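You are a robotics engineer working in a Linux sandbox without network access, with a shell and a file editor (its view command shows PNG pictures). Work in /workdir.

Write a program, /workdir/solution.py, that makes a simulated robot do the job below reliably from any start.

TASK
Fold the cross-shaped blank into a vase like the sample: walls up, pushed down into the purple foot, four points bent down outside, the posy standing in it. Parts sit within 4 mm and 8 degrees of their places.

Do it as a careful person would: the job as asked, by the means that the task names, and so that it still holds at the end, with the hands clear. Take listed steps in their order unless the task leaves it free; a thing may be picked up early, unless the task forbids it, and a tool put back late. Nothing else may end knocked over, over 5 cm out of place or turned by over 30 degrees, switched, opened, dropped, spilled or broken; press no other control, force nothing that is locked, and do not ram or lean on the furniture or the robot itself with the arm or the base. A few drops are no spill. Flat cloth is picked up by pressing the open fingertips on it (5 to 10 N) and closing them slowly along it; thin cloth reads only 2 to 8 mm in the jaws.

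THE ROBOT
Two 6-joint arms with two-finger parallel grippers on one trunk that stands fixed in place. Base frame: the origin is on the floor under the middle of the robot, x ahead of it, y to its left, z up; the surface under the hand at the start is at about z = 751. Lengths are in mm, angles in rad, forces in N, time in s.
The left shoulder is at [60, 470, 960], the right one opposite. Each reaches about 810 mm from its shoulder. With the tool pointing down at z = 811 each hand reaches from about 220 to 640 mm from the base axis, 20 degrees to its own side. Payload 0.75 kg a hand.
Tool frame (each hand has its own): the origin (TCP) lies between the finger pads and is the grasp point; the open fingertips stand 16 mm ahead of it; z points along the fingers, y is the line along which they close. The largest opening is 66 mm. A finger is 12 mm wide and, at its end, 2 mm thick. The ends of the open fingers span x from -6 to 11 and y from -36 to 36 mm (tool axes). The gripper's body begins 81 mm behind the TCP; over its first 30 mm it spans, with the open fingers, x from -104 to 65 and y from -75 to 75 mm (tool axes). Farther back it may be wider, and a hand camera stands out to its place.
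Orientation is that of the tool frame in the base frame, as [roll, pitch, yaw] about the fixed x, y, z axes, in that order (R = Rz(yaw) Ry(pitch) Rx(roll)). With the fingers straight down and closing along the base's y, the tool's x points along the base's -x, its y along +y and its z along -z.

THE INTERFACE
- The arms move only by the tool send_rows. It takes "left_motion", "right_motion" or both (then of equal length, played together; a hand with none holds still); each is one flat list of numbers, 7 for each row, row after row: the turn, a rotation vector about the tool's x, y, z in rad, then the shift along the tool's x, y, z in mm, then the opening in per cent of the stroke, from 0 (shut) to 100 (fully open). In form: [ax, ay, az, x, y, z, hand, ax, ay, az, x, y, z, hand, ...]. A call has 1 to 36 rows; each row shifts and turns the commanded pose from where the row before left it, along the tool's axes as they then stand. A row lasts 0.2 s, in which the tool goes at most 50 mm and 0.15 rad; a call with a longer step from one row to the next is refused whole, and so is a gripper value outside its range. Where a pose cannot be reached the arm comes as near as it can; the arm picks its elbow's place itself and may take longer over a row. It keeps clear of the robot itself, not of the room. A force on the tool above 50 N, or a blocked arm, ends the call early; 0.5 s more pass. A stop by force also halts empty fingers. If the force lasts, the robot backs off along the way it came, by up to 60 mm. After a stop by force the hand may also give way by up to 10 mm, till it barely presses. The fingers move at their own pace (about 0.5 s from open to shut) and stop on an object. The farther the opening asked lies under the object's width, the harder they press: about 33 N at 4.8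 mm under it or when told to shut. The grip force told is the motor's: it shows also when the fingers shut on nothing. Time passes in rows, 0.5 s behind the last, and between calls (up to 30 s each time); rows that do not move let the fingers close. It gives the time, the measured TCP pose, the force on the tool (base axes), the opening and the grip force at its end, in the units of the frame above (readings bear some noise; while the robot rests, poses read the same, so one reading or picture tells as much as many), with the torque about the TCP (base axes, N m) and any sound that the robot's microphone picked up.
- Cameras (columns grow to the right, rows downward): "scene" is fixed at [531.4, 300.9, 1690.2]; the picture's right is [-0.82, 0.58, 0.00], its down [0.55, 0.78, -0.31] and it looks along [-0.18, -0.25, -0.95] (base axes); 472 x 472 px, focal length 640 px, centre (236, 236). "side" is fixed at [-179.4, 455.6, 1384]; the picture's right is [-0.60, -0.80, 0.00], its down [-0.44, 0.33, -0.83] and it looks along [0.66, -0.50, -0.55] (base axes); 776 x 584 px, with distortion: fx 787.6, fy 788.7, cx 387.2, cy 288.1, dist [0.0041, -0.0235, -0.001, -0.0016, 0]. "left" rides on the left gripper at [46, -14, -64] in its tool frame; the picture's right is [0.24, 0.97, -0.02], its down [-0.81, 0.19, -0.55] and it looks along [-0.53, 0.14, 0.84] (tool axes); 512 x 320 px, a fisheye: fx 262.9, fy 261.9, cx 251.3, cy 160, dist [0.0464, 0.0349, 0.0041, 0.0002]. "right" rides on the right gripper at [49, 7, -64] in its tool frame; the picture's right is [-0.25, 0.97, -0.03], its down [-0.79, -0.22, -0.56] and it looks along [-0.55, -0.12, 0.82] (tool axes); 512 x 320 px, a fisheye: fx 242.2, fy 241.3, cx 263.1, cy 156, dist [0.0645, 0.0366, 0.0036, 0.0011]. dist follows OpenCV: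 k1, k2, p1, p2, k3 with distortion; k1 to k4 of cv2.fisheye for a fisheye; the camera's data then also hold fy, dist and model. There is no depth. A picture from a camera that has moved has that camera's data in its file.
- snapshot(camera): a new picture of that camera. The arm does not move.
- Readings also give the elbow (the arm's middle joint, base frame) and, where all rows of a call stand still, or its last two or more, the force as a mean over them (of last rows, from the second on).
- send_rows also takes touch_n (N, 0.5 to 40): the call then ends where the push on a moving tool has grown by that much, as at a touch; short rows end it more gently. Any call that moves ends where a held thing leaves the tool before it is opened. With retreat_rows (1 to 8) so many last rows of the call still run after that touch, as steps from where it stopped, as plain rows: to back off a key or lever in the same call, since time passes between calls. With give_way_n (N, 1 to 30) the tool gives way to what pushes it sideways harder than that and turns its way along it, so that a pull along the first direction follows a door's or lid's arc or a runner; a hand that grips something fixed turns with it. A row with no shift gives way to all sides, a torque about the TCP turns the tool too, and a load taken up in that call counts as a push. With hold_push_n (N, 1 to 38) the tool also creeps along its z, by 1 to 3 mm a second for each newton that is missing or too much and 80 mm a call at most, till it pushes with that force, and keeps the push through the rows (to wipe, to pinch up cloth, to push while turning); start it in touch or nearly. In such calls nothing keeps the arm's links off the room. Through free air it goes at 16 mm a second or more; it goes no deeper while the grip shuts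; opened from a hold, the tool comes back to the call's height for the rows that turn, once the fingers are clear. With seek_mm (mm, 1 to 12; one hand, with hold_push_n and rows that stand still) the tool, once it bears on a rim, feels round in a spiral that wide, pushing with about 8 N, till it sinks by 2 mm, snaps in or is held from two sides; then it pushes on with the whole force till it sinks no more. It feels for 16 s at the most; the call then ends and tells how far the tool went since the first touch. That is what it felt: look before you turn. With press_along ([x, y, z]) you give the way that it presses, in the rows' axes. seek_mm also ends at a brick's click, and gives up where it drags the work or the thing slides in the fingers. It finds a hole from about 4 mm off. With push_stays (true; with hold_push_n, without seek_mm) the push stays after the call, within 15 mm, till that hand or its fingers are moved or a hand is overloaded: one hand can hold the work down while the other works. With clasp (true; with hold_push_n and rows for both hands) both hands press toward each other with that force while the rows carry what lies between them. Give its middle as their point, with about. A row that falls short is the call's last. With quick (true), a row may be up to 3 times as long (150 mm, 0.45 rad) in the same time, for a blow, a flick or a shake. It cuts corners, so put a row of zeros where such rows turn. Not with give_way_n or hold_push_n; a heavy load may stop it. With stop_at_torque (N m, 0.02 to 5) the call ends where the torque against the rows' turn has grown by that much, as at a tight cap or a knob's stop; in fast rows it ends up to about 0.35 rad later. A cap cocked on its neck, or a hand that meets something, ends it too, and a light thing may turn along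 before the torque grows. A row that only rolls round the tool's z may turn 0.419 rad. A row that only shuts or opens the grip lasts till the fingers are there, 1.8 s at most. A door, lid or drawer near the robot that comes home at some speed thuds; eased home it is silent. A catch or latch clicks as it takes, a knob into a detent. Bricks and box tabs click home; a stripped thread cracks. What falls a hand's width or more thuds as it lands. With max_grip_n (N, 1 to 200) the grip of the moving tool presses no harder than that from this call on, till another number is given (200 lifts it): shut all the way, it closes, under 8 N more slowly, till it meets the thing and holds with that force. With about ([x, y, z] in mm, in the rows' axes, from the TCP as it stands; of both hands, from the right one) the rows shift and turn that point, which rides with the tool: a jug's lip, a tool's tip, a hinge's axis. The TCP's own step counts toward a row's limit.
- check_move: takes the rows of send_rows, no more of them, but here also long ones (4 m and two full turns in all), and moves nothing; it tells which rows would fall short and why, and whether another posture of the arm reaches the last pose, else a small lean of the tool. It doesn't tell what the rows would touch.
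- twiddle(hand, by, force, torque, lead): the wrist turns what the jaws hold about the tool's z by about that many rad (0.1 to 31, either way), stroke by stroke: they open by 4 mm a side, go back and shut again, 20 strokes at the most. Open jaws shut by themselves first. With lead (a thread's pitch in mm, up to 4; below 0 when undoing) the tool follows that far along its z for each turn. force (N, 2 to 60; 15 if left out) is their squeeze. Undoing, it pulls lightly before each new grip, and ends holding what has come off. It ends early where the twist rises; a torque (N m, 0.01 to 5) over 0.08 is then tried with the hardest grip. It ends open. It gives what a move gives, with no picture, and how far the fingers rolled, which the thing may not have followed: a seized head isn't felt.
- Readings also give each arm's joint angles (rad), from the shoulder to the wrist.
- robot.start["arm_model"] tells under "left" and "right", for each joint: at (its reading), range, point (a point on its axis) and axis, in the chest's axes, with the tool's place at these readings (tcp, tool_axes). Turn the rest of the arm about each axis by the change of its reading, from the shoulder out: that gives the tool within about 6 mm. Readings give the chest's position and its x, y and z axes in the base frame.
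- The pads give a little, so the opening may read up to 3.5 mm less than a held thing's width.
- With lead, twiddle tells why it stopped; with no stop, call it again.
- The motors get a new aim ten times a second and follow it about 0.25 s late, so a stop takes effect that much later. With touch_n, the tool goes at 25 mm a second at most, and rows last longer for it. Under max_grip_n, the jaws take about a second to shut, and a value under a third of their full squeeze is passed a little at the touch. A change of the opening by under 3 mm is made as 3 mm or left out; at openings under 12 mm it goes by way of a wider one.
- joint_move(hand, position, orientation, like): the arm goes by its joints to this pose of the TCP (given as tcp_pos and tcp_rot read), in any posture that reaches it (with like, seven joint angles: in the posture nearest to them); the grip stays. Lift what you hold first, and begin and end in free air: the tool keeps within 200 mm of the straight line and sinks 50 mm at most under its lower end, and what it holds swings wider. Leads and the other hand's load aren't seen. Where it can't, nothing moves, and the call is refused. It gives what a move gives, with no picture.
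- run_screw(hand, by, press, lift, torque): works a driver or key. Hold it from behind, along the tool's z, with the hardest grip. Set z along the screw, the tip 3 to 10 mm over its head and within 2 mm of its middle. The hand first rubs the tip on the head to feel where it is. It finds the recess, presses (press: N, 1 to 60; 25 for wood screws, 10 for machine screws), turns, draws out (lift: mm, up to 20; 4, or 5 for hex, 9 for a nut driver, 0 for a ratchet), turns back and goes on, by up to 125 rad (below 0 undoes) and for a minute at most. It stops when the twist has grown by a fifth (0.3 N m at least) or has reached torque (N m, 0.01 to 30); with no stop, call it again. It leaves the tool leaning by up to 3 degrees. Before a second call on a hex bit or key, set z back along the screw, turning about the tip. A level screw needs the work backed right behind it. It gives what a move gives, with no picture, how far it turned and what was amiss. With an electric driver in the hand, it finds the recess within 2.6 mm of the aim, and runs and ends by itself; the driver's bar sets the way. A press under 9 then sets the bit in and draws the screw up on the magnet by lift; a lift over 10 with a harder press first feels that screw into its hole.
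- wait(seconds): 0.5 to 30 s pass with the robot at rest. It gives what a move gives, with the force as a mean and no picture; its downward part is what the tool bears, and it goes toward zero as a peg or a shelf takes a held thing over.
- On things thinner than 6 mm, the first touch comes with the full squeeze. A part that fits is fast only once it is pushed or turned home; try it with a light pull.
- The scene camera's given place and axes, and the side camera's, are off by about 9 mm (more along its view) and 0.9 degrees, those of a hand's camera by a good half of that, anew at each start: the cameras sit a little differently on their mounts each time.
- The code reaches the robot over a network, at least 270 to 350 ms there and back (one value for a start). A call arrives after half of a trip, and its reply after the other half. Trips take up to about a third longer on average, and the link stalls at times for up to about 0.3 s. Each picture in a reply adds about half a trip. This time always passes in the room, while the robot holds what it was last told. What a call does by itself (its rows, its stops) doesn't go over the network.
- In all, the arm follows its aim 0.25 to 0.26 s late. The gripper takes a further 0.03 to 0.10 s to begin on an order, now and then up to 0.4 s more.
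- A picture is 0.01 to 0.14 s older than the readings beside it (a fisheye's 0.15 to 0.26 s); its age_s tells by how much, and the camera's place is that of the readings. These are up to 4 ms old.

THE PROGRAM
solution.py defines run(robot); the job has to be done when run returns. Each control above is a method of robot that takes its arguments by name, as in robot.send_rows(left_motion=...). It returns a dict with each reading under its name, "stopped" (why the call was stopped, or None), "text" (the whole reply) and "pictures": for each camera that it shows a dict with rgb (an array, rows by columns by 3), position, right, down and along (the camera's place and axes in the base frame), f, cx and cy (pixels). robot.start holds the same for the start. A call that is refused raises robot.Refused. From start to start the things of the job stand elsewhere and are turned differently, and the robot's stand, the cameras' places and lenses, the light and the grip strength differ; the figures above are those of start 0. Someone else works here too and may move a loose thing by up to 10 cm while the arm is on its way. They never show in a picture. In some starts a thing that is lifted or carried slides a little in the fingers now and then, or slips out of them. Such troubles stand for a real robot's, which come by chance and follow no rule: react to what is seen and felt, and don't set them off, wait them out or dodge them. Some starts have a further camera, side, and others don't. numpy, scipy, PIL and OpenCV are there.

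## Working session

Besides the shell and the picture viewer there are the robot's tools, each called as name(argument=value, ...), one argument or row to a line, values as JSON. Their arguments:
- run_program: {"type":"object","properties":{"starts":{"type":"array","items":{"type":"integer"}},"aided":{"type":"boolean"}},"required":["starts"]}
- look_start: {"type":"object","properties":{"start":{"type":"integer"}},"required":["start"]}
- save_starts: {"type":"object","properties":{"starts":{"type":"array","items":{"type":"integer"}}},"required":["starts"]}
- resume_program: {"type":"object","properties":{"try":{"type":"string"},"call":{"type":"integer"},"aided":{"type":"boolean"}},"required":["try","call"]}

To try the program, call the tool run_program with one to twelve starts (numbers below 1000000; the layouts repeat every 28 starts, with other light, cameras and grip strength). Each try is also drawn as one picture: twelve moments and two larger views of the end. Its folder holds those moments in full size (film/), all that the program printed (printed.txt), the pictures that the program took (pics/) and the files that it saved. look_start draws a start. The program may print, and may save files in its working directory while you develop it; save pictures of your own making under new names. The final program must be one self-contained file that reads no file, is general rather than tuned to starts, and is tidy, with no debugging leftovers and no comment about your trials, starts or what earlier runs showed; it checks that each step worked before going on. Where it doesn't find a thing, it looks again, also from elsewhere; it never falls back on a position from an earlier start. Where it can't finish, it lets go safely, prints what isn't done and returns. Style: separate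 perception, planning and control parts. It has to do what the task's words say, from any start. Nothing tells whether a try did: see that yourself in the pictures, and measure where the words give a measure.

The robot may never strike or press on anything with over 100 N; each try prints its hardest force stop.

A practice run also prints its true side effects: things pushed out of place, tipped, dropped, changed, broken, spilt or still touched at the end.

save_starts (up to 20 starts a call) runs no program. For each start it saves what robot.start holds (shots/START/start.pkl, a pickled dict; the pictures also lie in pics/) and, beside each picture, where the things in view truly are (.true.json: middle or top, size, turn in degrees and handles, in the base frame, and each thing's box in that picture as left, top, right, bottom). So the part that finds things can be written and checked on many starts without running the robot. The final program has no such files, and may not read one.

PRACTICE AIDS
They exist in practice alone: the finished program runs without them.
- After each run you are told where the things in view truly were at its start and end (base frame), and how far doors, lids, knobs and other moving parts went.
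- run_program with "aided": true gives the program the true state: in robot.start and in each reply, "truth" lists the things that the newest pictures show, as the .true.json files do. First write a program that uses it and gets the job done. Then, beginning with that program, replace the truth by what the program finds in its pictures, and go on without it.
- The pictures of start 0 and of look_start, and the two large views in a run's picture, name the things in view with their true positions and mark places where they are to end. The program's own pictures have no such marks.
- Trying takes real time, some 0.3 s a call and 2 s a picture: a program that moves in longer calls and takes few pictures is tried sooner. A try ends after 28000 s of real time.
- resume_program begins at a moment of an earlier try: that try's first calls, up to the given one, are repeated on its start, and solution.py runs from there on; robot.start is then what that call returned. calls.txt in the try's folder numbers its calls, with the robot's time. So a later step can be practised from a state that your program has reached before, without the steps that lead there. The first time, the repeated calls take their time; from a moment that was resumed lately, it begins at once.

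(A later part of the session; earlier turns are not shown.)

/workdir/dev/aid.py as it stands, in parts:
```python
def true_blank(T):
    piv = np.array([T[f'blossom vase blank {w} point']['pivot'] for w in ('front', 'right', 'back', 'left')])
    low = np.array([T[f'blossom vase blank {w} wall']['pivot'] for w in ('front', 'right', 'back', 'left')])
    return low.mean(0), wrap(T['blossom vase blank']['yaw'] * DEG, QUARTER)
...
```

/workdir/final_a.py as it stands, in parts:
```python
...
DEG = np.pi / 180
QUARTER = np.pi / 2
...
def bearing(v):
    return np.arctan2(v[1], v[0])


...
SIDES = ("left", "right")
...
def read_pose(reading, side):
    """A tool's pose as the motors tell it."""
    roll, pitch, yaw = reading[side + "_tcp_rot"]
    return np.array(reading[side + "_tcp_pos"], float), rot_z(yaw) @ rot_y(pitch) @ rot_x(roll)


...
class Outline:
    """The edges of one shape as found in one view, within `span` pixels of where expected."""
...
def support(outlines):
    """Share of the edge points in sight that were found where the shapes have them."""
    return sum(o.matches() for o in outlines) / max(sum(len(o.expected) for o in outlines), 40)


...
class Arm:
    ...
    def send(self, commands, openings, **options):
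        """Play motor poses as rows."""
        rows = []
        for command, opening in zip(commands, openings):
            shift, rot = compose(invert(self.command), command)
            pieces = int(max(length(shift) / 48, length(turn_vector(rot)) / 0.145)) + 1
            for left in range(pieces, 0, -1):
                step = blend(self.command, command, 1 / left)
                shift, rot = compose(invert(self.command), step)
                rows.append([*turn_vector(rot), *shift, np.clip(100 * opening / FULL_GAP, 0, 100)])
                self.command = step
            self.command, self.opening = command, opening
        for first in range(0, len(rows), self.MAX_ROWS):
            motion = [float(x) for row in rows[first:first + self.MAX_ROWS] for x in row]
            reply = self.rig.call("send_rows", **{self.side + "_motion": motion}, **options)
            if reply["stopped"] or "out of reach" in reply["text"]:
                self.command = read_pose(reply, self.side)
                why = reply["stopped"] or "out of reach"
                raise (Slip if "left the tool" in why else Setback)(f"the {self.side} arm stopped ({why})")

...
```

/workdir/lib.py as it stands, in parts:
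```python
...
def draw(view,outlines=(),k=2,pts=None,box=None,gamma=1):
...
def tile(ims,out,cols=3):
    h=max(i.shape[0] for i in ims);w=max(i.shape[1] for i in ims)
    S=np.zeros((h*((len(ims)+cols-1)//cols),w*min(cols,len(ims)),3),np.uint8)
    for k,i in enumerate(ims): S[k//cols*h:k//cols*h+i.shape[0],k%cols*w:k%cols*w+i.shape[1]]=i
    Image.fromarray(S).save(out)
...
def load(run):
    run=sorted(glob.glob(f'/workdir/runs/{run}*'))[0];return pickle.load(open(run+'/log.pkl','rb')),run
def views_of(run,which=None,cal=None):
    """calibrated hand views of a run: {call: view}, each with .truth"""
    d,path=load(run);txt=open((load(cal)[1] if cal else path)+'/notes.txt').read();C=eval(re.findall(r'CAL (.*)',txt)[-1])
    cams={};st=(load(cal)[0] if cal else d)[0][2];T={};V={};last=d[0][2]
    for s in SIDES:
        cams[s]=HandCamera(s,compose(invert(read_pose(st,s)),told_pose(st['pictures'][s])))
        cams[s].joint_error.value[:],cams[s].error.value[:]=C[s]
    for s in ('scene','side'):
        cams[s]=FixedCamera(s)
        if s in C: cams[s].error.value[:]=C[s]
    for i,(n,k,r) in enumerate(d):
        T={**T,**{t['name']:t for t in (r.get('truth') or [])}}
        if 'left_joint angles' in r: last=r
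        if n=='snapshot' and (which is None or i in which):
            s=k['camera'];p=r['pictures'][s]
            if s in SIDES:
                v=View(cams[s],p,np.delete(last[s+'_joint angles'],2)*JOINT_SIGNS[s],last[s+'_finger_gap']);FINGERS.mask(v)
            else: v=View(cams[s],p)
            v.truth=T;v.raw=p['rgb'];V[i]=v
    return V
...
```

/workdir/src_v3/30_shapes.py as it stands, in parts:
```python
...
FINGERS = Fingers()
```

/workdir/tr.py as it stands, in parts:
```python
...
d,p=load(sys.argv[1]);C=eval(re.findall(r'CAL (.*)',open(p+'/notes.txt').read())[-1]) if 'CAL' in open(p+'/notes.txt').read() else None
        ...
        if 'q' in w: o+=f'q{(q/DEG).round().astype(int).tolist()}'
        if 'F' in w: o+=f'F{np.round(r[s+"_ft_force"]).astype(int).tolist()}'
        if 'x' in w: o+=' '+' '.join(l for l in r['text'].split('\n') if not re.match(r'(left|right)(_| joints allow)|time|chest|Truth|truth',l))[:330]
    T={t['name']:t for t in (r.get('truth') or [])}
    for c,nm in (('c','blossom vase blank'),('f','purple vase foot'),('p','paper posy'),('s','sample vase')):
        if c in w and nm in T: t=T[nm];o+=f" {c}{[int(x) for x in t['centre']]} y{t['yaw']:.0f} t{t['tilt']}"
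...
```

```bash
cd /workdir && cat src/20_vision.py
```

```text
# ======================================================================================
# Perception: pictures, edges and least squares
# ======================================================================================

class Unknown:
    """Numbers that the pictures refine, with a Gaussian prior."""

    def __init__(self, value, spread):
        self.value = np.array(value, float)
        self.prior = self.value.copy()
        self.spread = np.broadcast_to(np.array(spread, float), self.value.shape).copy()


def pose_error(shift, angle):
    return Unknown(np.zeros(6), [shift] * 3 + [angle] * 3)


def told_pose(picture):
    """A camera's pose as its picture tells it."""
    u, _, v = np.linalg.svd(np.array([picture[k] for k in ("right", "down", "along")], float).T)
    return np.array(picture["position"], float), u @ v


def read_pose(reading, side):
    """A tool's pose as the motors tell it."""
    roll, pitch, yaw = reading[side + "_tcp_rot"]
    return np.array(reading[side + "_tcp_pos"], float), rot_z(yaw) @ rot_y(pitch) @ rot_x(roll)


class Lens:
    def __init__(self, picture):
        self.focal = np.array([picture["f"], picture.get("fy", picture["f"])], float)
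        self.centre = np.array([picture["cx"], picture["cy"]], float) - 0.5
        self.fisheye = picture.get("model") == "fisheye"
        self.dist = np.array(picture.get("dist", np.zeros(5)), float)

    def fisheye_gain(self, angle):
        k, square = self.dist, angle * angle
        return 1 + square * (k[0] + square * (k[1] + square * (k[2] + square * k[3])))

    def pixels(self, points):
        """Pixels of points given in the camera's axes."""
        if self.fisheye:
            off_axis = np.maximum(np.hypot(points[..., 0], points[..., 1]), 1e-9)
            angle = np.arctan2(off_axis, points[..., 2])
            flat = points[..., :2] * (angle * self.fisheye_gain(angle) / off_axis)[..., None]
        else:
            k1, k2, p1, p2, k3 = self.dist
            depth = np.maximum(points[..., 2], 1.0)
            x, y = points[..., 0] / depth, points[..., 1] / depth
            r2 = np.minimum(x * x + y * y, 1.0)
            gain = 1 + r2 * (k1 + r2 * (k2 + r2 * k3))
            flat = np.stack([x * gain + 2 * p1 * x * y + p2 * (r2 + 2 * x * x),
                             y * gain + 2 * p2 * x * y + p1 * (r2 + 2 * y * y)], -1)
        return flat * self.focal + self.centre


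class FixedCamera:
    """A camera in the room, which sits a little off its told pose."""

    def __init__(self, name):
        self.name = name
        self.error = pose_error(9, 0.9 * DEG)
        self.unknowns = [self.error]

    def anchor(self, picture, near):
        return told_pose(picture)

    def pose(self, told):
        return nudged(told, self.error.value)


class HandCamera:
    """A camera on a hand: both its mount and the arm's joint readings are a little off."""

    def __init__(self, side, mount):
        self.name = side
        self.told_mount = mount
        self.error = pose_error(5, 0.5 * DEG)
        self.joint_error = Unknown(np.zeros(6), np.array([1.2, 0.8, 0.8, 2.5, 2.5, 2.5]) * DEG)
        self.unknowns = [self.error, self.joint_error]

    def mount(self):
        return nudged(self.told_mount, self.error.value)

    def anchor(self, picture, near):
        """The joint readings at which a picture was taken."""
        return joint_angles(self.name, compose(told_pose(picture), invert(self.told_mount)), near)

    def pose(self, q):
        return compose(tool_pose(self.name, q + self.joint_error.value), self.mount())


def sample(image, pixels, outside=np.nan):
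    """Values of a float picture between its pixels."""
    flat = np.asarray(pixels, np.float32).reshape(-1, 2)
    padded = np.resize(flat, (len(flat) // 1024 + 1, 1024, 2))
    values = cv2.remap(image, padded[..., 0], padded[..., 1], cv2.INTER_LINEAR,
                       borderMode=cv2.BORDER_CONSTANT, borderValue=(outside,) * 4)
    values = values.reshape((-1,) + image.shape[2:])[:len(flat)]
    return values.reshape(np.shape(pixels)[:-1] + image.shape[2:])


def colour_maps(rgb):
    """How well each pixel fits each colour (0 to 1), judged against the table's white."""
    logs = np.log(cv2.GaussianBlur(rgb, (0, 0), 0.8) + 12)
    tones = np.dstack([logs.mean(2), (logs[..., 0] + logs[..., 2]) / 2 - logs[..., 1],
                       logs[..., 2] - logs[..., 0]])
    some = tones[::3, ::3].reshape(-1, 3)
    grey = some[(np.abs(some[:, 1]) < 0.11) & (np.abs(some[:, 2]) < 0.3)]
    grey = grey if len(grey) > 100 else some
    white = np.median(grey[grey[:, 0] > np.percentile(grey[:, 0], 95) - 0.3], axis=0)
    light, magenta, blue = np.moveaxis(tones - white, 2, 0)
    plain = ramp(np.abs(magenta + 0.02), 0.2, 0.12)
    lilac = ramp(magenta, 0.04, 0.09) * ramp(magenta, 0.33, 0.26) * ramp(blue, -0.3, -0.18)
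    lilac = cv2.morphologyEx(lilac, cv2.MORPH_OPEN, np.ones((3, 3), np.uint8))
    lilac = cv2.morphologyEx(lilac, cv2.MORPH_CLOSE, np.ones((5, 5), np.uint8))
    glare = ramp(rgb.max(2), 240, 252) * ramp(rgb.min(2), 170, 200)
    return {
        "board": ramp(light, -0.25, -0.42) * ramp(light, -1.35, -1.1) * plain * ramp(blue, -0.25, -0.15),
        "table": ramp(light, -0.55, -0.35) * ramp(np.abs(magenta), 0.1, 0.06),
        "dark": ramp(light, -0.25, -0.45) * plain,
        "black": ramp(light, -0.9, -1.15) * plain,
        "lilac": lilac,
        "card": np.maximum(lilac, 0.7 * glare),
        "purple": ramp(magenta, 0.24, 0.34) * ramp(blue, -0.18, -0.05),
        "pink": ramp(magenta, 0.2, 0.3) * ramp(blue, -0.15, -0.25) * ramp(blue, -0.9, -0.75),
        "green": ramp(magenta, -0.17, -0.28) * ramp(blue - 1.7 * magenta, -0.05, 0.1),
        "yellow": ramp(magenta, -0.1, -0.18) * ramp(blue - 1.7 * magenta, -0.02, -0.15),
    }


THING_COLOURS = ("lilac", "purple", "pink", "green", "yellow")


class View:
    """One picture with its camera's geometry."""

    def __init__(self, camera, picture, near=None, gap=None):
        self.camera = camera
        self.lens = Lens(picture)
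        self.anchor = camera.anchor(picture, near)
        self.gap = gap
        self.rgb = cv2.GaussianBlur(np.asarray(picture["rgb"], np.float32), (0, 0), 0.6)
        self.chroma = (self.rgb @ np.float32([1, -2, 1]))[..., None]
        self.maps = colour_maps(self.rgb)
        self.coloured = np.minimum(sum(self.maps[colour] for colour in THING_COLOURS), 1)
        self.clear = np.ones(self.rgb.shape[:2], np.float32)
        self.play = pose_error(0.5, 0.12 * DEG) if gap is not None else pose_error(0.8, 1e-6)
        self.unknowns = camera.unknowns + [self.play]

    def pose(self):
        return nudged(self.camera.pose(self.anchor), self.play.value)

    def project(self, points):
        return self.lens.pixels(unplace(self.pose(), points))

    def hide(self, points, radius):
        """Mark the pixels that are covered by balls round points."""
        sizes = radius * self.lens.focal[0] / length(points - self.pose()[0])
        for (u, v), size in zip(np.clip(self.project(points), -3000, 3000), sizes):
            cv2.circle(self.clear, (int(u), int(v)), int(size) + 1, 0, -1)

    def evidence(self, colour):
        """A map with 1 where a colour shows, -1 where background does, 0 where it may be hidden."""
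        own = self.maps[colour]
        return (own - (1 - own) * (1 - self.coloured)) * self.clear


def edge_samples(edges, step):
    """Points along edges (start, end, a point inside); each with one ahead and one inward."""
    start, end, inner = np.moveaxis(np.reshape(edges, (-1, 3, 3)), 1, 0)
    counts = np.maximum(length(end - start) // step, 1).astype(int)
    edge = np.repeat(np.arange(len(counts)), counts)
    shares = (np.arange(len(edge)) - (np.cumsum(counts) - counts)[edge] + 0.5) / counts[edge]
    points = start[edge] + shares[:, None] * (end - start)[edge]
    return np.stack([points, points + 0.2 * unit(end - start)[edge],
                     points + 0.2 * unit(inner[edge] - points)], 1)


class Outline:
    """The edges of one shape as found in one view, within `span` pixels of where expected."""

    NOISE = 0.6

    def __init__(self, view, shape, span):
        self.view, self.shape, self.span = view, shape, span
        self.unknowns = shape.depends_on(view)
        samples = shape.rim(view)
        at, ahead, inward = np.moveaxis(shape.pixels(view, samples), 1, 0)
        normals = unit(ahead - at)[:, ::-1] * [1, -1]
        normals *= np.where(((inward - at) * normals).sum(1) > 0, -1, 1)[:, None]
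        image, inside, outside, unhidden = shape.looks(view)
        in_sight = (sample(unhidden, at - 2.5 * normals, 0) > 0.5) & (sample(unhidden, at + 4 * normals, 0) > 0.5)
        at, normals, self.expected = at[in_sight], normals[in_sight], samples[in_sight, 0]
        rows, offsets = self.steps(at, normals, image, inside, outside)
        self.points, self.normals = self.expected[rows], normals[rows]
        self.pixels = at[rows] + self.normals * offsets[:, None]

    def steps(self, at, normals, image, inside, outside):
        """Which samples have a step from `inside` to `outside` along their normal, and how far off."""
        offsets = np.arange(-self.span - 3, self.span + 3.1, 0.5)
        line = at[:, None] + normals[:, None] * offsets[:, None]
        colours = sample(image, line)
        contrast = length(colours[:, 3:-7] - colours[:, 7:-3])
        before, here, after = contrast[:, :-2], contrast[:, 1:-1], contrast[:, 2:]
        fitting = sample(inside, line[:, 1:-11], 0) * sample(outside, line[:, 11:-1], 0)
        peak = (here >= before) & (here > after) & (here > 8) & (fitting > 0.35)
        score = np.where(peak, fitting * np.sqrt(here), 0) / (1 + 0.5 * (offsets[6:-6] / self.span) ** 2)
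        rows = np.flatnonzero(score.max(1) > 0)
        best = rows, score[rows].argmax(1)
        fine = (before[best] - after[best]) / (before[best] - 2 * here[best] + after[best]) / 4
        return rows, offsets[6:-6][best[1]] + fine

    def misfit(self):
        """Distances in pixels between the shape's edges and the found ones."""
        return ((self.shape.pixels(self.view, self.points) - self.pixels) * self.normals).sum(1)

    def matches(self, tolerance=1.2):
        return int((np.abs(self.misfit()) < tolerance).sum())


def merit(outlines, tolerance=1.2):
    """Edge points found where the shapes have them, less half of those in sight that are not."""
    return sum(1.5 * outline.matches(tolerance) - 0.5 * len(outline.expected) for outline in outlines)


def support(outlines):
    """Share of the edge points in sight that were found where the shapes have them."""
    return sum(o.matches() for o in outlines) / max(sum(len(o.expected) for o in outlines), 40)


def adjust(outlines, free, rounds=3):
    """Robust Gauss-Newton fit of the free unknowns."""
    ends = np.cumsum([len(u.value) for u in free])
    columns = {id(u): np.arange(end - len(u.value), end) for u, end in zip(free, ends)}
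    spread = np.concatenate([u.spread for u in free])
    for _ in range(rounds):
        normal = np.eye(len(spread))
        slope = np.concatenate([u.value - u.prior for u in free]) / spread
        for outline in outlines:
            own = [u for u in outline.unknowns if id(u) in columns]
            if not own or not len(outline.points):
                continue
            misfit, jacobian = outline.misfit(), []
            for unknown in own:
                for i, step in enumerate(unknown.spread * 1e-4):
                    unknown.value[i] += step
                    jacobian.append((outline.misfit() - misfit) * 1e4)
                    unknown.value[i] -= step
            weight = 1 / (1 + (misfit / max(0.5, outline.span / 5)) ** 2) / Outline.NOISE**2
            jacobian, index = np.array(jacobian), np.concatenate([columns[id(u)] for u in own])
            normal[np.ix_(index, index)] += (jacobian * weight) @ jacobian.T
            slope[index] += (jacobian * weight) @ misfit
        change = np.linalg.solve(normal, slope) * spread
        for unknown in free:
            unknown.value -= change[columns[id(unknown)]]


def fit(pairs, free, spans=(10, 5, 3), earlier=()):
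    """Fit unknowns to (view, shape) pairs and earlier outlines, seeking edges in ever narrower bands."""
    for span in spans:
        outlines = [Outline(view, shape, span) for view, shape in pairs]
        adjust([*outlines, *earlier], free)
    return outlines
```

```bash
cd /workdir && cat src/35_find.py; grep -n "^class\|^def" src/30_shapes.py
```

```text
# ======================================================================================
# Perception: finding the things
# ======================================================================================

TABLE_HEIGHT = 751.0


def spot_board(view):
    """The board's rough pose from one view, or None."""
    cell, height = 5.0, TABLE_HEIGHT + Board.THICKNESS
    xs, ys, steps = np.arange(120, 820, cell), np.arange(-640, 640, cell), np.arange(-69, 70) * cell
    area = grid(xs, ys, [height]).reshape(len(xs), len(ys), 3)
    plan = sample((view.maps["board"] - view.maps["table"]) * view.clear, view.project(area), 0)
    matches = []
    for yaw in np.arange(-90, 90, 2.5) * DEG:
        beyond = -Board((np.zeros(3), rot_z(yaw))).margin(grid(steps, steps, [0])).reshape(len(steps), -1)
        inside, around = (beyond < 0) & (beyond > -35), (beyond > 0) & (beyond < 25)
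        scores = cv2.filter2D(plan, -1, inside / inside.sum() - around / around.sum())
        matches.append((scores.max(), area.reshape(-1, 3)[scores.argmax()], rot_z(yaw)))
    score, *pose = max(matches, key=lambda match: match[0])
    return Board(pose) if score > 0.6 else None


def probes(thing, views):
    """For each view and each of a thing's colours: the view, its evidence, and the points of that colour."""
    return [(view, view.evidence(colour), points) for colour, points in thing.spots() for view in views]


def likeness(probed, positions, rot):
    """How well the views show a thing's colours if it is turned by `rot` and put at each position."""
    return np.mean([sample(evidence, view.project(positions[:, None] + points @ rot.T), 0).mean(1)
                    for view, evidence, points in probed], axis=0)


def likely_poses(thing, views, floor, stances, sweep, count=1):
    """The best few distinct poses of a thing on one of the `floor` points, turned within `sweep`."""
    whole, found = probes(thing, views), []
    core = [(view, evidence, points[:1]) for view, evidence, points in whole[:len(views)]]
    for (stance, height), yaw in itertools.product(stances, np.arange(-sweep / 2, sweep / 2, 7.5 * DEG)):
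        rot, positions = rot_z(yaw) @ stance, floor + height * UP
        positions = positions[np.argsort(-likeness(core, positions, rot))[:thing.SHORTLIST]]
        scores = likeness(whole, positions, rot)
        found += [(scores[i], positions[i], rot) for i in np.argsort(-scores)[:30]]
    poses = []
    for _, position, rot in sorted(found, key=lambda entry: -entry[0]):
        if all(length(position - p) > 25 or rot[:, 2] @ r[:, 2] < 0.8 for p, r in poses):
            poses.append((position, rot))
        if len(poses) == count:
            break
    return poses


class Fitting:
    """The result of fitting a thing's outline to views, within some spread of a guessed pose."""

    GROUNDED = (30, 30, 0.15, 15 * DEG, 0.15 * DEG, 0.15 * DEG)
    CENTRED = (0.25, 0.25, 5, 0.5 * DEG, 1 * DEG, 1 * DEG)

    def __init__(self, thing, views, guess, hinges=(), spread=None):
        self.thing = thing
        before = [unknown.value.copy() for unknown in thing.unknowns]
        thing.put(guess)
        thing.where.spread[:] = spread or thing.SPREAD
        free = thing.unknowns + [view.play for view in views]
        for unknown in free:
            unknown.value[:] = unknown.prior
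        pairs = [(view, thing) for view in views]
        if len(hinges):
            fit(pairs, [thing.where], (10, 5))
            for hinge in hinges:
                self.scan(views, hinge)
        outlines = fit(pairs, free)
        self.values = [unknown.value.copy() for unknown in thing.unknowns]
        self.support = support(outlines)
        position, rot = self.pose = thing.pose()
        self.score = self.support * likeness(probes(thing, views), position[None], rot)[0]
        thing.restore(before)

    def scan(self, views, hinge):
        """Set a hinge of the card to the angle at which the most edges are found."""
        def edges_found(angle):
            self.thing.bend(hinge, angle)
            return merit([Outline(view, self.thing, 4) for view in views], 4)

        self.thing.bend(hinge, max(np.arange(0, 100 if hinge < 4 else 130, 4 if hinge < 4 else 9) * DEG,
                                   key=edges_found))


class Scene:
    """What is known of the things on the table."""

    def __init__(self, board, card):
        self.board, self.card, self.stand = board, card, card.position
        self.foot, self.posy, self.sample = Foot(), Posy(), Sample()
        self.loose = (self.foot, self.card, self.posy)
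        # Things that must be measured again, each with those of its hinges that may have moved.
        self.doubtful = {}

    @classmethod
    def begun_from(cls, view):
        """The board and the flat blank on its stand as one view shows them, or None."""
        board, card = spot_board(view), Card()
        if not board:
            return None
        tops = board.world(grid(np.arange(-90, 91, 6), np.arange(-276, 277, 6), [Board.STAND_HEIGHT]))
        fitting = Fitting(card, [view], *likely_poses(card, [view], tops, card.stances(), QUARTER))
        card.put(fitting.pose)
        return cls(board, card) if fitting.support > 0.5 else None

    def floor(self, points):
        """Points dropped onto the board or the table."""
        heights = self.board.position[2] - Board.THICKNESS * (self.board.margin(points) < -12)
        return np.concatenate([points[..., :2], heights[..., None]], -1)

    @staticmethod
    def unmoved(thing, views):
        """Whether views show a thing where it is thought to be, or too little of that place to tell."""
        spans = [np.clip(6 * view.lens.focal[0] // length(view.pose()[0] - thing.position), 4, 14) for view in views]
        outlines = [Outline(view, thing, span) for view, span in zip(views, spans)]
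        return sum(o.matches(0.8 * o.span) - 0.6 * len(o.expected) for o in outlines) > -8

    def fitting(self, thing, views, guess, hinges):
        """A fitting from a guess; a foot that is well on the board stands flat on it."""
        position, rot = guess
        if thing is self.foot and self.board.margin(position) > 20 and position[2] < self.board.position[2] + 7:
            return Fitting(thing, views, (self.floor(position), rot_z(bearing(rot[:, 0]))), spread=Fitting.GROUNDED)
        return Fitting(thing, views, guess, hinges)

    def track(self, thing, views, hinges):
        """Fittings of a thing that is about where it is thought to be; deep in the foot, the blank is centred."""
        position, rot = thing.pose()
        if thing is self.card and self.deep_in_foot(thing):
            centred = self.foot.world(self.height_in_foot(thing) * UP), rot_z(self.square_to_foot(thing))
            return [Fitting(thing, views, centred, hinges, Fitting.CENTRED)]
        nearby = position + grid(np.arange(-20, 21, 5), np.arange(-20, 21, 5), [0])
        guesses = [(position, rot)] + likely_poses(thing, views, nearby, [(rot, 0)], thing.PERIOD)
        return [self.fitting(thing, views, guess, hinges) for guess in guesses]

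    def search(self, thing, views, hinges):
        """Fittings of a thing that may rest anywhere on the board or round it."""
        floor = self.floor(self.board.world(grid(np.arange(-200, 321, 8), np.arange(-440, 441, 8), [0])))
        if thing is not self.sample:
            floor = floor[length(floor - self.sample.position) > 65]
        if thing is self.card:
            for top in (self.stand, self.foot.position + 25 * UP):
                floor[length((floor - top)[:, :2]) < 35, 2] = top[2]
        guesses = likely_poses(thing, views, floor, thing.stances(), 2 * np.pi, 3)
        return [self.fitting(thing, views, guess, hinges) for guess in guesses]

    def locate(self, thing, views, anywhere=True):
        """Bring a thing's pose up to date, with what stands in it; tells whether the views show it."""
        hinges = self.doubtful.get(thing, ())
        fittings = self.track(thing, views, hinges) if thing.position.any() else []
        if anywhere and not any(fitting.support > 0.6 for fitting in fittings):
            fittings += self.search(thing, views, hinges)
        if thing is not self.sample:
            fittings = [fitting for fitting in fittings if apart(fitting.pose[0], self.sample.position) > 50]
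        best = max(fittings, key=lambda fitting: fitting.score, default=None)
        if not best or best.support < 0.45:
            return False
        self.move(thing, best.pose)
        thing.restore(best.values)
        return True

    def load(self, thing):
        """A thing with all that is carried along with it."""
        return self.together(thing) if thing is self.foot else [thing]

    def move(self, thing, pose):
        """Take a pose as the best guess for a thing; its load goes along."""
        change = compose(pose, invert(thing.pose()))
        for part in self.load(thing):
            part.put(compose(change, part.pose()))

    def height_in_foot(self, thing):
        return thing.position[2] - self.foot.position[2]

    def in_foot(self, thing):
        x, y, z = unplace(self.foot.pose(), thing.position)
        return bool(thing.position.any()) and np.hypot(x, y) < 15 and z < Foot.HEIGHT + 8

    def deep_in_foot(self, thing):
        return self.in_foot(thing) and self.height_in_foot(thing) < Foot.SEAT + 9

    def square_to_foot(self, thing):
        """The yaw nearest to a thing's own at which it is square to the foot."""
        return thing.yaw + wrap(self.foot.yaw - thing.yaw, QUARTER)

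    def together(self, thing):
        """The things that form one piece with a thing, the foot first."""
        piece = [other for other in self.loose if self.in_foot(other)]
        return piece if thing in piece else [thing]

    def doubt(self, thing, hinges=()):
        self.doubtful[thing] = sorted({*self.doubtful.get(thing, ()), *hinges})


# ======================================================================================
# Perception: calibration
# ======================================================================================

def seat_camera(view):
    """Find how a hand's camera sits on its mount from where a view shows the fingers."""
    eye, rot = view.camera.mount()
    samples = FINGERS.rim(view, 3)
    samples = samples[samples[:, 0, 2] > -20]
    at, inward = samples[:, 0], inward_as_seen(samples, eye)
    best = np.zeros(3)
    for step, count, margin in ((2.0, 9, 1.5), (0.6, 3, 0.7)):
        shifts = np.arange(-count, count + 1) * step
        tries = best + grid(shifts, shifts, shifts)
        inner, outer = (view.lens.pixels((at + offset * inward - eye) @ rot - tries[:, None])
                        for offset in (margin, -margin))
        best = tries[(sample(view.maps["black"], inner, 0) - sample(view.maps["black"], outer, 0)).sum(1).argmax()]
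    view.camera.error.value[:3] += best
    fit([(view, FINGERS)], [view.camera.error], (5, 3))
    FINGERS.mask(view)


def aim_roughly(view, scene, reach):
    """Turn a view by up to `reach` until the board and the blank lie where it shows them."""
    spots = scene.board.world(grid(np.arange(-130, 131, 20), np.arange(-320, 321, 20), [0]))
    on_board = scene.board.margin(spots) > 0
    contrast = view.maps["board"] - view.maps["table"]
    signs = [(spots[on_board], contrast * (1 - view.coloured)), (spots[~on_board], -contrast),
             (scene.card.world(scene.card.spots()[0][1]), 3 * view.evidence("card"))]
    best = np.zeros(3)
    for step, count in ((reach / 7, 7), (reach / 18, 2)):
        tilts = np.arange(-count, count + 1) * step
        tries = best + grid(tilts, tilts, np.array([-2.5, 0, 2.5]) * step)
        turns = np.array([turn(vector) for vector in tries])
        scores = sum(sample(image * view.clear, view.lens.pixels(unplace(view.pose(), points) @ turns), 0).sum(1)
                     for points, image in signs)
        best = tries[scores.argmax()]
    view.play.value[3:] += best


class Calibration:
    """Fits the errors of cameras and joint readings together with the things' poses."""

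    def __init__(self, scene):
        self.scene, self.views, self.outlines = scene, [], []
        self.things = [scene.board, scene.card]

    def count(self, camera):
        return sum(view.camera is camera for view in self.views)

    def pairs(self, views):
        return [(view, shape) for view in views for shape in self.things + [FINGERS] * (view.gap is not None)]

    def unknowns(self, views):
        return [thing.where for thing in self.things] + list(dict.fromkeys(u for v in views for u in v.unknowns))

    def add(self, views):
        for view in views:
            self.add_view(view)
            self.scene.stand = self.scene.card.position

    def add_view(self, view):
        """Take in a view, unless the board and the blank cannot be made out in it."""
        free = self.unknowns(self.views + [view])
        before = [unknown.value.copy() for unknown in free]
        first = self.count(view.camera) == 0
        if first and view.gap is not None:
            seat_camera(view)
        aim_roughly(view, self.scene, (3 if view.gap is None else 10 if first else 6) * DEG)
        outlines = fit(self.pairs([view]), free, (12, 6, 3), self.outlines)
        if support(outlines[:2]) > 0.4:
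            self.views.append(view)
            self.outlines += outlines
        else:
            for unknown, value in zip(free, before):
                unknown.value[:] = value

    def refine(self, things):
        """Fit all views anew, with further things in them."""
        self.things += things
        self.outlines = fit(self.pairs(self.views), self.unknowns(self.views), (4, 3))
        self.scene.stand = self.scene.card.position


5:class Solid:
23:def inward_as_seen(samples, eye):
30:def spots_in(corners):
36:class Shape:
105:class Board(Shape):
122:class Foot(Shape):
134:class Posy(Shape):
164:class Sample(Shape):
176:class Card(Shape):
263:class Fingers:
```

```bash
cd /workdir && python tr.py 039_start126019 "range(252,270)" cfF; python tr.py 039_start126019 "range(399,412)" cfF
```

```text
252 sr2 tip[347 -28 776] g0 F[3 4 25] c[347 -33 764] y-165 t0 f[346 -32 771] y-75 t0
253 sr2 tip[347 -28 775] g0 F[-3 -4 26] c[347 -33 763] y-165 t1 f[346 -32 771] y-75 t0
254 sr2 tip[347 -28 775] g0 F[2 1 28] c[347 -33 763] y-165 t0 f[346 -32 771] y-75 t0
255 sr2 tip[347 -28 774] g0 F[-6 -11 30] c[347 -33 762] y-165 t0 f[346 -32 771] y-75 t0
256 sr2 tip[347 -28 774] g0 F[5 9 21] c[347 -33 762] y-165 t0 f[345 -32 771] y-75 t0
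257 sr2 tip[346 -28 774] g0 F[-1 -3 36] c[347 -33 762] y-166 t0 f[345 -32 771] y-76 t0
258 sr2 tip[346 -28 773] g0 F[0 -2 38] c[347 -33 761] y-166 t1 f[345 -32 771] y-76 t0
259 sr2 tip[346 -28 773] g0 F[-3 -6 39] c[347 -33 761] y-166 t1 f[345 -32 771] y-76 t0
260 sr2 tip[346 -28 772] g0 F[1 0 42] c[346 -33 760] y-166 t1 f[345 -32 771] y-76 t0
261 sr5 tip[347 -28 771] g0 F[-2 -6 25] c[347 -32 759] y-166 t0 f[345 -32 771] y-76 t0
262 right c[347 -32 759] y-166 t0 f[346 -32 771] y-76 t0
263 sr3 tip[349 -26 770] g2 F[0 0 20] c[348 -29 758] y-167 t1 f[346 -28 771] y-77 t0
264 sr3 tip[349 -26 769] g0 F[-4 -7 19] c[346 -30 757] y-167 t0 f[345 -29 771] y-77 t0
265 sr9 tip[344 -33 796] g0 F[-1 0 -6] c[342 -35 784] y-166 t1 f[342 -34 798] y-76 t1
266 right c[342 -35 784] y-166 t1 f[342 -34 798] y-76 t1
267 sr12 tip[346 -32 882] g0 F[1 0 -6] c[345 -33 871] y-167 t1 f[344 -32 884] y-77 t1
268 sl4 tip[286 465 1055] g66 F[1 2 4] c[345 -33 871] y-167 t1 f[344 -32 884] y-77 t1
269 sr7 tip[439 -103 916] g0 F[11 9 -1] c[443 -110 758] y179 t2 f[443 -110 771] y-91 t0
399 side c[353 -36 759] y-168 t1 f[353 -36 771] y-78 t0
400 sr13 tip[357 -32 773] g0 F[-1 -4 11] c[352 -38 758] y-170 t2 f[352 -37 772] y-80 t1
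401 sr2 tip[357 -31 773] g0 F[1 -1 10] c[352 -38 758] y-170 t2 f[352 -37 772] y-80 t2
402 sr2 tip[357 -31 773] g0 F[-2 -5 14] c[352 -38 758] y-170 t2 f[352 -37 772] y-80 t2
403 sr2 tip[357 -30 773] g0 F[-1 -4 16] c[352 -38 758] y-170 t2 f[352 -36 772] y-80 t2
404 sr2 tip[357 -30 772] g0 F[-3 -7 18] c[352 -38 758] y-170 t2 f[352 -36 772] y-80 t2
405 sr2 tip[357 -29 772] g0 F[0 -3 21] c[352 -37 758] y-170 t2 f[352 -36 772] y-80 t2
406 sr2 tip[357 -29 772] g0 F[5 5 23] c[352 -37 758] y-170 t2 f[352 -36 772] y-80 t2
407 sr2 tip[357 -29 772] g0 F[0 -3 26] c[352 -37 758] y-170 t2 f[352 -36 772] y-80 t1
408 sr2 tip[357 -30 772] g0 F[4 4 26] c[352 -37 757] y-170 t2 f[352 -36 772] y-80 t1
409 sr3 tip[357 -31 772] g2 F[-3 -8 26] c[351 -37 758] y-170 t2 f[351 -36 772] y-80 t2
410 sr12 tip[354 -33 851] g2 F[0 0 -6] c[349 -37 837] y-170 t2 f[350 -36 851] y-80 t2
411 scene c[349 -37 837] y-170 t2 f[350 -36 851] y-80 t2
```

```bash
cd /workdir && cat > ps.py <<'E'
from lib import *
for run in sorted(sum((glob.glob('runs/'+a+'*') for a in sys.argv[1:]),[])):
    try: d,p=load(run[5:])
    except Exception: continue
    N=open(p+'/notes.txt').read()
    for m in re.finditer(r'\[(\d+)\] AT (\w+) Press (.*)\n(?:.*\n)*?\[(\d+)\] (sunk .*|SETBACK.*)',N):
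        a,side,b=int(m[1]),m[2],int(m[4]);T={}
        def tr(i):
            T={}
            for n,k,r in d[max(i-40,0):i+1]: T.update({t['name']:t for t in (r.get('truth') or [])})
            return T
        T=tr(b)
        if not T: print(run[5:],m[5]);continue
        c,f=T['blossom vase blank'],T['purple vase foot'];R=read_pose(d[b][2],side)[1]
        k=round((bearing(R[:,0])-c['yaw']*DEG)/QUARTER);W=np.roll(['right','back','left','front'],-k)
        pts=[round(-T[f'blossom vase blank {w} point']['now']) for w in W]
        Fm=max(d[i][2][side+'_ft_force'][2] for i in range(a,b+1) if d[i][0]=='send_rows')
        lift=[round(tr(i)['purple vase foot']['centre'][2]-f['centre'][2]) for i in range(b+1,min(b+9,len(d)))]
        print(run[5:].replace('_start',' '),side[0],m[5][5:].replace(' ',''),'c',round(c['centre'][2]-f['centre'][2]+14),'cam',round(bearing(R[:,0])/DEG),str(pts).replace(' ',''),f'F{Fm:.0f}',str(lift).replace(' ',''))
E
python ps.py 028 032 034 035 039; python tr.py 039_start126019 "range(240,261,2)" cowF
```

```text
028 3 r [-3.8,-2.3,-0.5] c -1 cam 4 [24,35,2,37] F26 [0,0,2,0,0,0,0,0]
028 30 l [-5.9,3.3,-0.9] c 0 cam -178 [24,42,3,32] F20 [9,9,8,0,0,0,0,0]
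028 37 r [-5.3,-7.0,-1.1] c 0 cam -23 [25,46,0,36] F18 [8,8,7,0,0,0,0,0]
028 44 r [0.2,-1.5,3.8] c 0 cam -91 [21,29,5,25] F31 [0,0,0,0,0,0,0,0]
028 49 r [-3.9,-3.1,-2.4] c 0 cam -16 [19,49,2,42] F20 [11,11,11,0,0,0,0,0]
028 55 r [-1.8,-0.6,2.6] c -1 cam -175 [23,30,0,34] F35 [0,0,0,0,0,0,0,0]
032 111 r [-3.6,-0.7,3.3] c -1 cam -174 [24,31,0,31] F32 [0,0,1,0,0,0,0,0]
032 32 r [-5.7,-7.5,-0.4] c 1 cam -68 [24,46,2,30] F18 [0,0,1,0,0,0,0,0]
032 38 r [-1.7,-3.8,-1.2] c 0 cam -62 [23,45,2,34] F17 [0,0,0,0,0,0,0,0]
032 40 r [-5.1,-7.8,-1.9] c 0 cam 6 [44,54,9,45] F22 [0,0,1,0,0,0,0,0]
032 48 l [-2.2,3.9,-3.2] c 0 cam -83 [18,51,11,48] F23 [-1,-1,0,-1,-1,-1,-1,-1]
034 139 r [-2.1,-0.7,1.3] c 0 cam -174 [22,36,3,40] F28 [0,0,0,0,0,0,0,0]
034 167 r [-1.8,0.1,2.2] c -1 cam -175 [23,31,2,34] F33 [0,0,0,0,0,0,0,0]
034 195 r [-0.3,-1.7,13.2] c 18 cam 179 [6,0,0,17] F37 [0,0,0,0,43,44,127,127]
034 58 r [-5.7,-4.8,-0.6] c 1 cam -3 [22,51,3,42] F19 [0,0,0,0,0,0,0,0]
034 76 l [-5.1,6.2,-1.8] c 1 cam -85 [20,47,7,45] F19 [0,0,1,0,0,0,0,0]
035 104 l [-3.3,3.6,-0.5] c 0 cam -85 [21,48,2,40] F14 [0,0,0,0,0,0,0,0]
035 391 r [-2.8,-5.0,0.3] c 1 cam -174 [23,46,12,50] F20 [0,0,2,0,0,0,0,0]
035 57 r [-1.2,-2.6,0.4] c 0 cam 176 [20,38,0,42] F22 [10,10,10,0,0,0,0,0]
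035 62 r [-0.7,-3.2,0.2] c 0 cam -137 [24,44,-3,45] F15 [5,5,7,0,-1,-1,-1,-1]
035 65 l [-0.3,-0.3,0.2] c 1 cam -105 [23,39,3,44] F13 [0,0,1,0,0,0,0,0]
035 72 r [-1.0,-0.3,0.5] c 0 cam -92 [24,47,2,36] F31 [8,8,8,0,0,0,0,0]
035 77 r [-1.4,-0.7,-0.0] c 0 cam -119 [24,50,-1,46] F15 [-2,-2,0,-2,-2,-2,-2,-2]
035 86 l [-1.6,-0.4,0.7] c 0 cam -166 [20,39,5,34] F30 [0,0,2,0,0,0,0,0]
039 11016 r [-4.9,-4.3,0.4] c 3 cam 5 [18,42,2,58] F31 [0,0,1,0,0,0,0,0]
039 11016 r [1.4,1.3,1.5] c 0 cam 5 [18,25,3,34] F29 [0,0,1,0,0,0,0,0]
039 126019 r [1.3,0.5,16.7] c 3 cam 17 [59,50,16,56] F42 [0,0,0,0,27,27,113,113]
039 126019 r CKtherighthandisheldup c -1 cam 13 [33,29,8,48] F26 [0,79,79,79,79,290,294,294]
039 154024 r [-5.0,-7.6,0.2] c 0 cam -141 [17,44,13,47] F19 [0,0,1,0,0,0,0,0]
039 42008 l [-3.9,4.7,-1.4] c 0 cam -126 [20,51,11,43] F18 [0,0,0,0,0,0,0,0]
240 sr13 tip[344 -28 793] g0 F[-1 0 12] c[345 -33 781] y-165 t1 w[67 66 72 68] o[0 -8 -2 -8]
242 sr2 tip[345 -27 792] g0 F[-12 -15 17] c[345 -32 781] y-164 t0 w[68 67 73 69] o[0 -11 -5 -11]
244 sr2 tip[346 -26 792] g0 F[-2 1 22] c[346 -32 780] y-164 t0 w[70 68 74 69] o[0 -14 -6 -14]
246 sr2 tip[346 -26 791] g0 F[-10 -13 23] c[346 -31 780] y-164 t1 w[76 68 75 77] o[0 -15 -9 -31]
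248 sr2 tip[347 -28 778] g0 F[1 2 13] c[347 -33 766] y-165 t1 w[85 91 90 85] o[-15 -57 -58 -49]
250 sr2 tip[347 -28 777] g0 F[2 2 20] c[347 -33 765] y-165 t0 w[85 91 90 85] o[-15 -57 -58 -49]
252 sr2 tip[347 -28 776] g0 F[3 4 25] c[347 -33 764] y-165 t0 w[85 91 90 85] o[-15 -57 -58 -49]
254 sr2 tip[347 -28 775] g0 F[2 1 28] c[347 -33 763] y-165 t0 w[86 91 90 85] o[-15 -56 -58 -49]
256 sr2 tip[347 -28 774] g0 F[5 9 21] c[347 -33 762] y-165 t0 w[86 91 90 85] o[-15 -56 -58 -50]
258 sr2 tip[346 -28 773] g0 F[0 -2 38] c[347 -33 761] y-166 t1 w[86 91 90 85] o[-16 -56 -58 -50]
260 sr2 tip[346 -28 772] g0 F[1 0 42] c[346 -33 760] y-166 t1 w[86 91 90 85] o[-16 -56 -59 -50]
```

```bash
cd /workdir && sed -n '/^class Fingers/,$p' src/30_shapes.py; cat > cs.py <<'E'
from lib import *
for run in sorted(sum((glob.glob('runs/'+a+'*') for a in sys.argv[1:]),[])):
    V=views_of(run[5:],range(70));o=run[5:].replace('_start',' ')
    for s in SIDES:
        vs=[v for v in V.values() if v.camera.name==s and v.gap>60][:7]
        O=[Outline(v,FINGERS,3) for v in vs]
        o+=f" | {vs[0].camera.error.value[:3].round(1).tolist()} {(vs[0].camera.error.value[3:]/DEG).round(1).tolist()} s{support(O):.2f}".replace(', ',' ')
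    print(o)
E
python cs.py 031 034 035 039
```

```text
class Fingers:
    """The hand's own fingers as its camera sees them, given in the tool's axes."""

    def rim(self, view, step=1.5):
        eye = view.camera.mount()[0]
        ends = [Solid(*(finger_cut(cut, view.gap, sign) for cut in FINGER_CUTS[:2])) for sign in (1, -1)]
        return edge_samples([(a, b, inner) for end in ends for a, b, inner in end.contour(eye)
                             if max(a[2], b[2]) > 0], step)

    def looks(self, view):
        return view.rgb, view.maps["black"], 1 - view.maps["black"], np.ones_like(view.clear)

    def pixels(self, view, points):
        return view.lens.pixels(unplace(view.camera.mount(), points))

    def depends_on(self, view):
        return [view.camera.error]

    def mask(self, view):
        """Mark the pixels that the fingers cover."""
        covered = np.zeros(view.clear.shape, np.uint8)
        cuts = np.concatenate([np.linspace(a, b, 4, endpoint=False) for a, b in zip(FINGER_CUTS, FINGER_CUTS[1:])])
        for sign in (1, -1):
            pixels = self.pixels(view, np.array([finger_cut(cut, view.gap, sign, 3) for cut in cuts]))
            pixels = np.round(np.clip(pixels, -3000, 3000)).astype(np.int32)
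            for pair in zip(pixels, pixels[1:]):
                cv2.fillConvexPoly(covered, cv2.convexHull(np.concatenate(pair)), 1)
        view.clear = 1 - cv2.dilate(covered, np.ones((7, 7), np.uint8)).astype(np.float32)


FINGERS = Fingers()


031 29 | [2.5 2.0 0.1] [0.2 0.2 -0.4] s0.81 | [-2.2 2.1 -4.8] [0.2 0.1 -0.2] s0.82
031 43 | [0.8 0.2 5.6] [-0.5 -0.1 0.1] s0.86 | [-3.3 -0.9 3.2] [-0.1 -0.5 0.3] s0.78
031 46 | [-2.8 5.7 7.3] [-0.3 -0.5 0.2] s0.74 | [0.4 5.4 2.8] [0.3 -0.9 0.1] s0.86
031 47 | [3.6 2.3 0.8] [-0.1 0.1 -0.3] s0.77 | [-5.6 3.2 1.0] [-0.1 0.2 -0.3] s0.77
031 51 | [0.3 0.3 -1.2] [-0.5 -0.1 0.0] s0.74 | [-3.4 2.3 -0.7] [-0.3 -0.2 0.7] s0.76
031 52 | [-0.6 0.3 8.0] [-0.5 -0.1 0.4] s0.79 | [-4.3 1.1 -3.1] [-0.4 -0.2 0.0] s0.72
031 53 | [1.9 -3.4 -4.7] [-0.1 0.0 -0.4] s0.85 | [0.2 -1.7 1.3] [-0.0 -1.1 -1.0] s0.86
031 83 | [-4.0 1.8 7.7] [-0.1 0.6 0.2] s0.76 | [0.3 -3.3 -3.3] [-0.1 -0.4 0.1] s0.73
034 139 | [-2.7 2.5 4.7] [-0.2 0.3 0.0] s0.80 | [0.3 2.5 -12.7] [-0.6 0.4 0.4] s0.76
034 167 | [-0.8 2.2 -3.8] [0.1 0.2 -0.1] s0.87 | [1.0 3.2 -5.2] [0.7 0.1 0.3] s0.74
034 195 | [-5.2 3.6 2.2] [-0.0 -0.2 -0.0] s0.84 | [-5.8 3.8 0.4] [-0.3 -0.2 -0.1] s0.83
034 58 | [-0.0 -1.3 -15.7] [-0.1 -0.6 -0.0] s0.85 | [-6.1 3.4 1.8] [0.3 -0.1 -0.5] s0.90
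034 76 | [-2.2 2.4 -2.5] [0.0 0.4 -0.1] s0.76 | [1.6 2.8 -2.7] [0.4 -0.3 0.9] s0.73
035 104 | [5.3 -0.7 -5.8] [-0.5 -0.0 -0.9] s0.74 | [2.0 4.3 -5.5] [0.2 0.8 0.4] s0.70
035 391 | [-1.7 -4.6 -9.3] [0.0 -0.4 -0.2] s0.85 | [-1.4 0.4 -11.0] [0.2 0.0 -0.6] s0.81
035 57 | [0.6 -3.8 -0.7] [0.0 -0.1 -0.1] s0.84 | [-2.3 0.7 -1.1] [-0.2 -0.3 0.4] s0.74
035 62 | [2.1 -0.0 -12.1] [0.5 0.9 -0.0] s0.69 | [-5.4 5.1 6.4] [0.2 -0.5 0.3] s0.75
035 65 | [-0.5 1.3 -0.6] [-0.1 -0.1 -0.1] s0.86 | [3.3 -0.3 -8.1] [0.3 -0.1 -0.5] s0.80
035 72 | [0.6 -2.4 1.9] [0.2 -0.8 0.8] s0.75 | [2.9 3.0 -0.0] [-0.4 0.2 0.2] s0.78
035 77 | [3.7 -0.6 -3.5] [-0.5 -0.1 -0.3] s0.84 | [-1.9 1.9 8.0] [-0.2 -0.3 0.3] s0.71
035 86 | [-5.1 1.1 4.7] [0.2 -0.5 0.1] s0.80 | [0.7 -1.9 0.2] [0.3 -0.8 0.2] s0.82
039 11016 | [1.8 1.9 -1.0] [-0.3 -0.2 0.5] s0.74 | [3.0 3.4 -7.5] [-0.3 -0.9 -0.6] s0.72
039 126019 | [-2.2 1.6 2.0] [0.0 -0.0 0.1] s0.85 | [4.6 -2.7 17.2] [0.1 -1.0 0.7] s0.46
039 154024 | [1.7 0.4 2.0] [-0.1 0.6 -0.3] s0.82 | [-0.5 -5.9 2.7] [0.5 -0.1 0.4] s0.71
039 42008 | [4.6 -0.6 -1.1] [-0.1 -0.1 0.3] s0.84 | [-3.7 -1.1 -3.6] [-0.4 -0.3 0.3] s0.82
```

```bash
cd /workdir && cat > t7.py <<'E'
from lib import *
V=views_of('039_start126019',range(45));vs=[v for v in V.values() if v.camera.name=='right']
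ims=[]
for v in (vs[0],vs[3]):
    ims.append(draw(v,[Outline(v,FINGERS,3)],k=1.5,gamma=.7)); ims.append(cv2.resize(np.dstack([(v.maps['black']*255).astype(np.uint8)]*3),None,fx=1.5,fy=1.5))
tile(ims,'v/a.png',2)
E
python t7.py; cat runs/038_start154024/pics/023_right.json
```

```text
{"position": [279.3, -220.9, 1111.9], "right": [-0.2181, 0.9262, 0.3078], "down": [0.9269, 0.0979, 0.3623], "along": [0.3054, 0.3643, -0.8798], "f": 267.6, "cx": 264.8, "cy": 155.6, "fy": 266.6, "dist": [0.048, 0.0243, 0.0039, 0.0014], "model": "fisheye", "age_s": 0.237}
```

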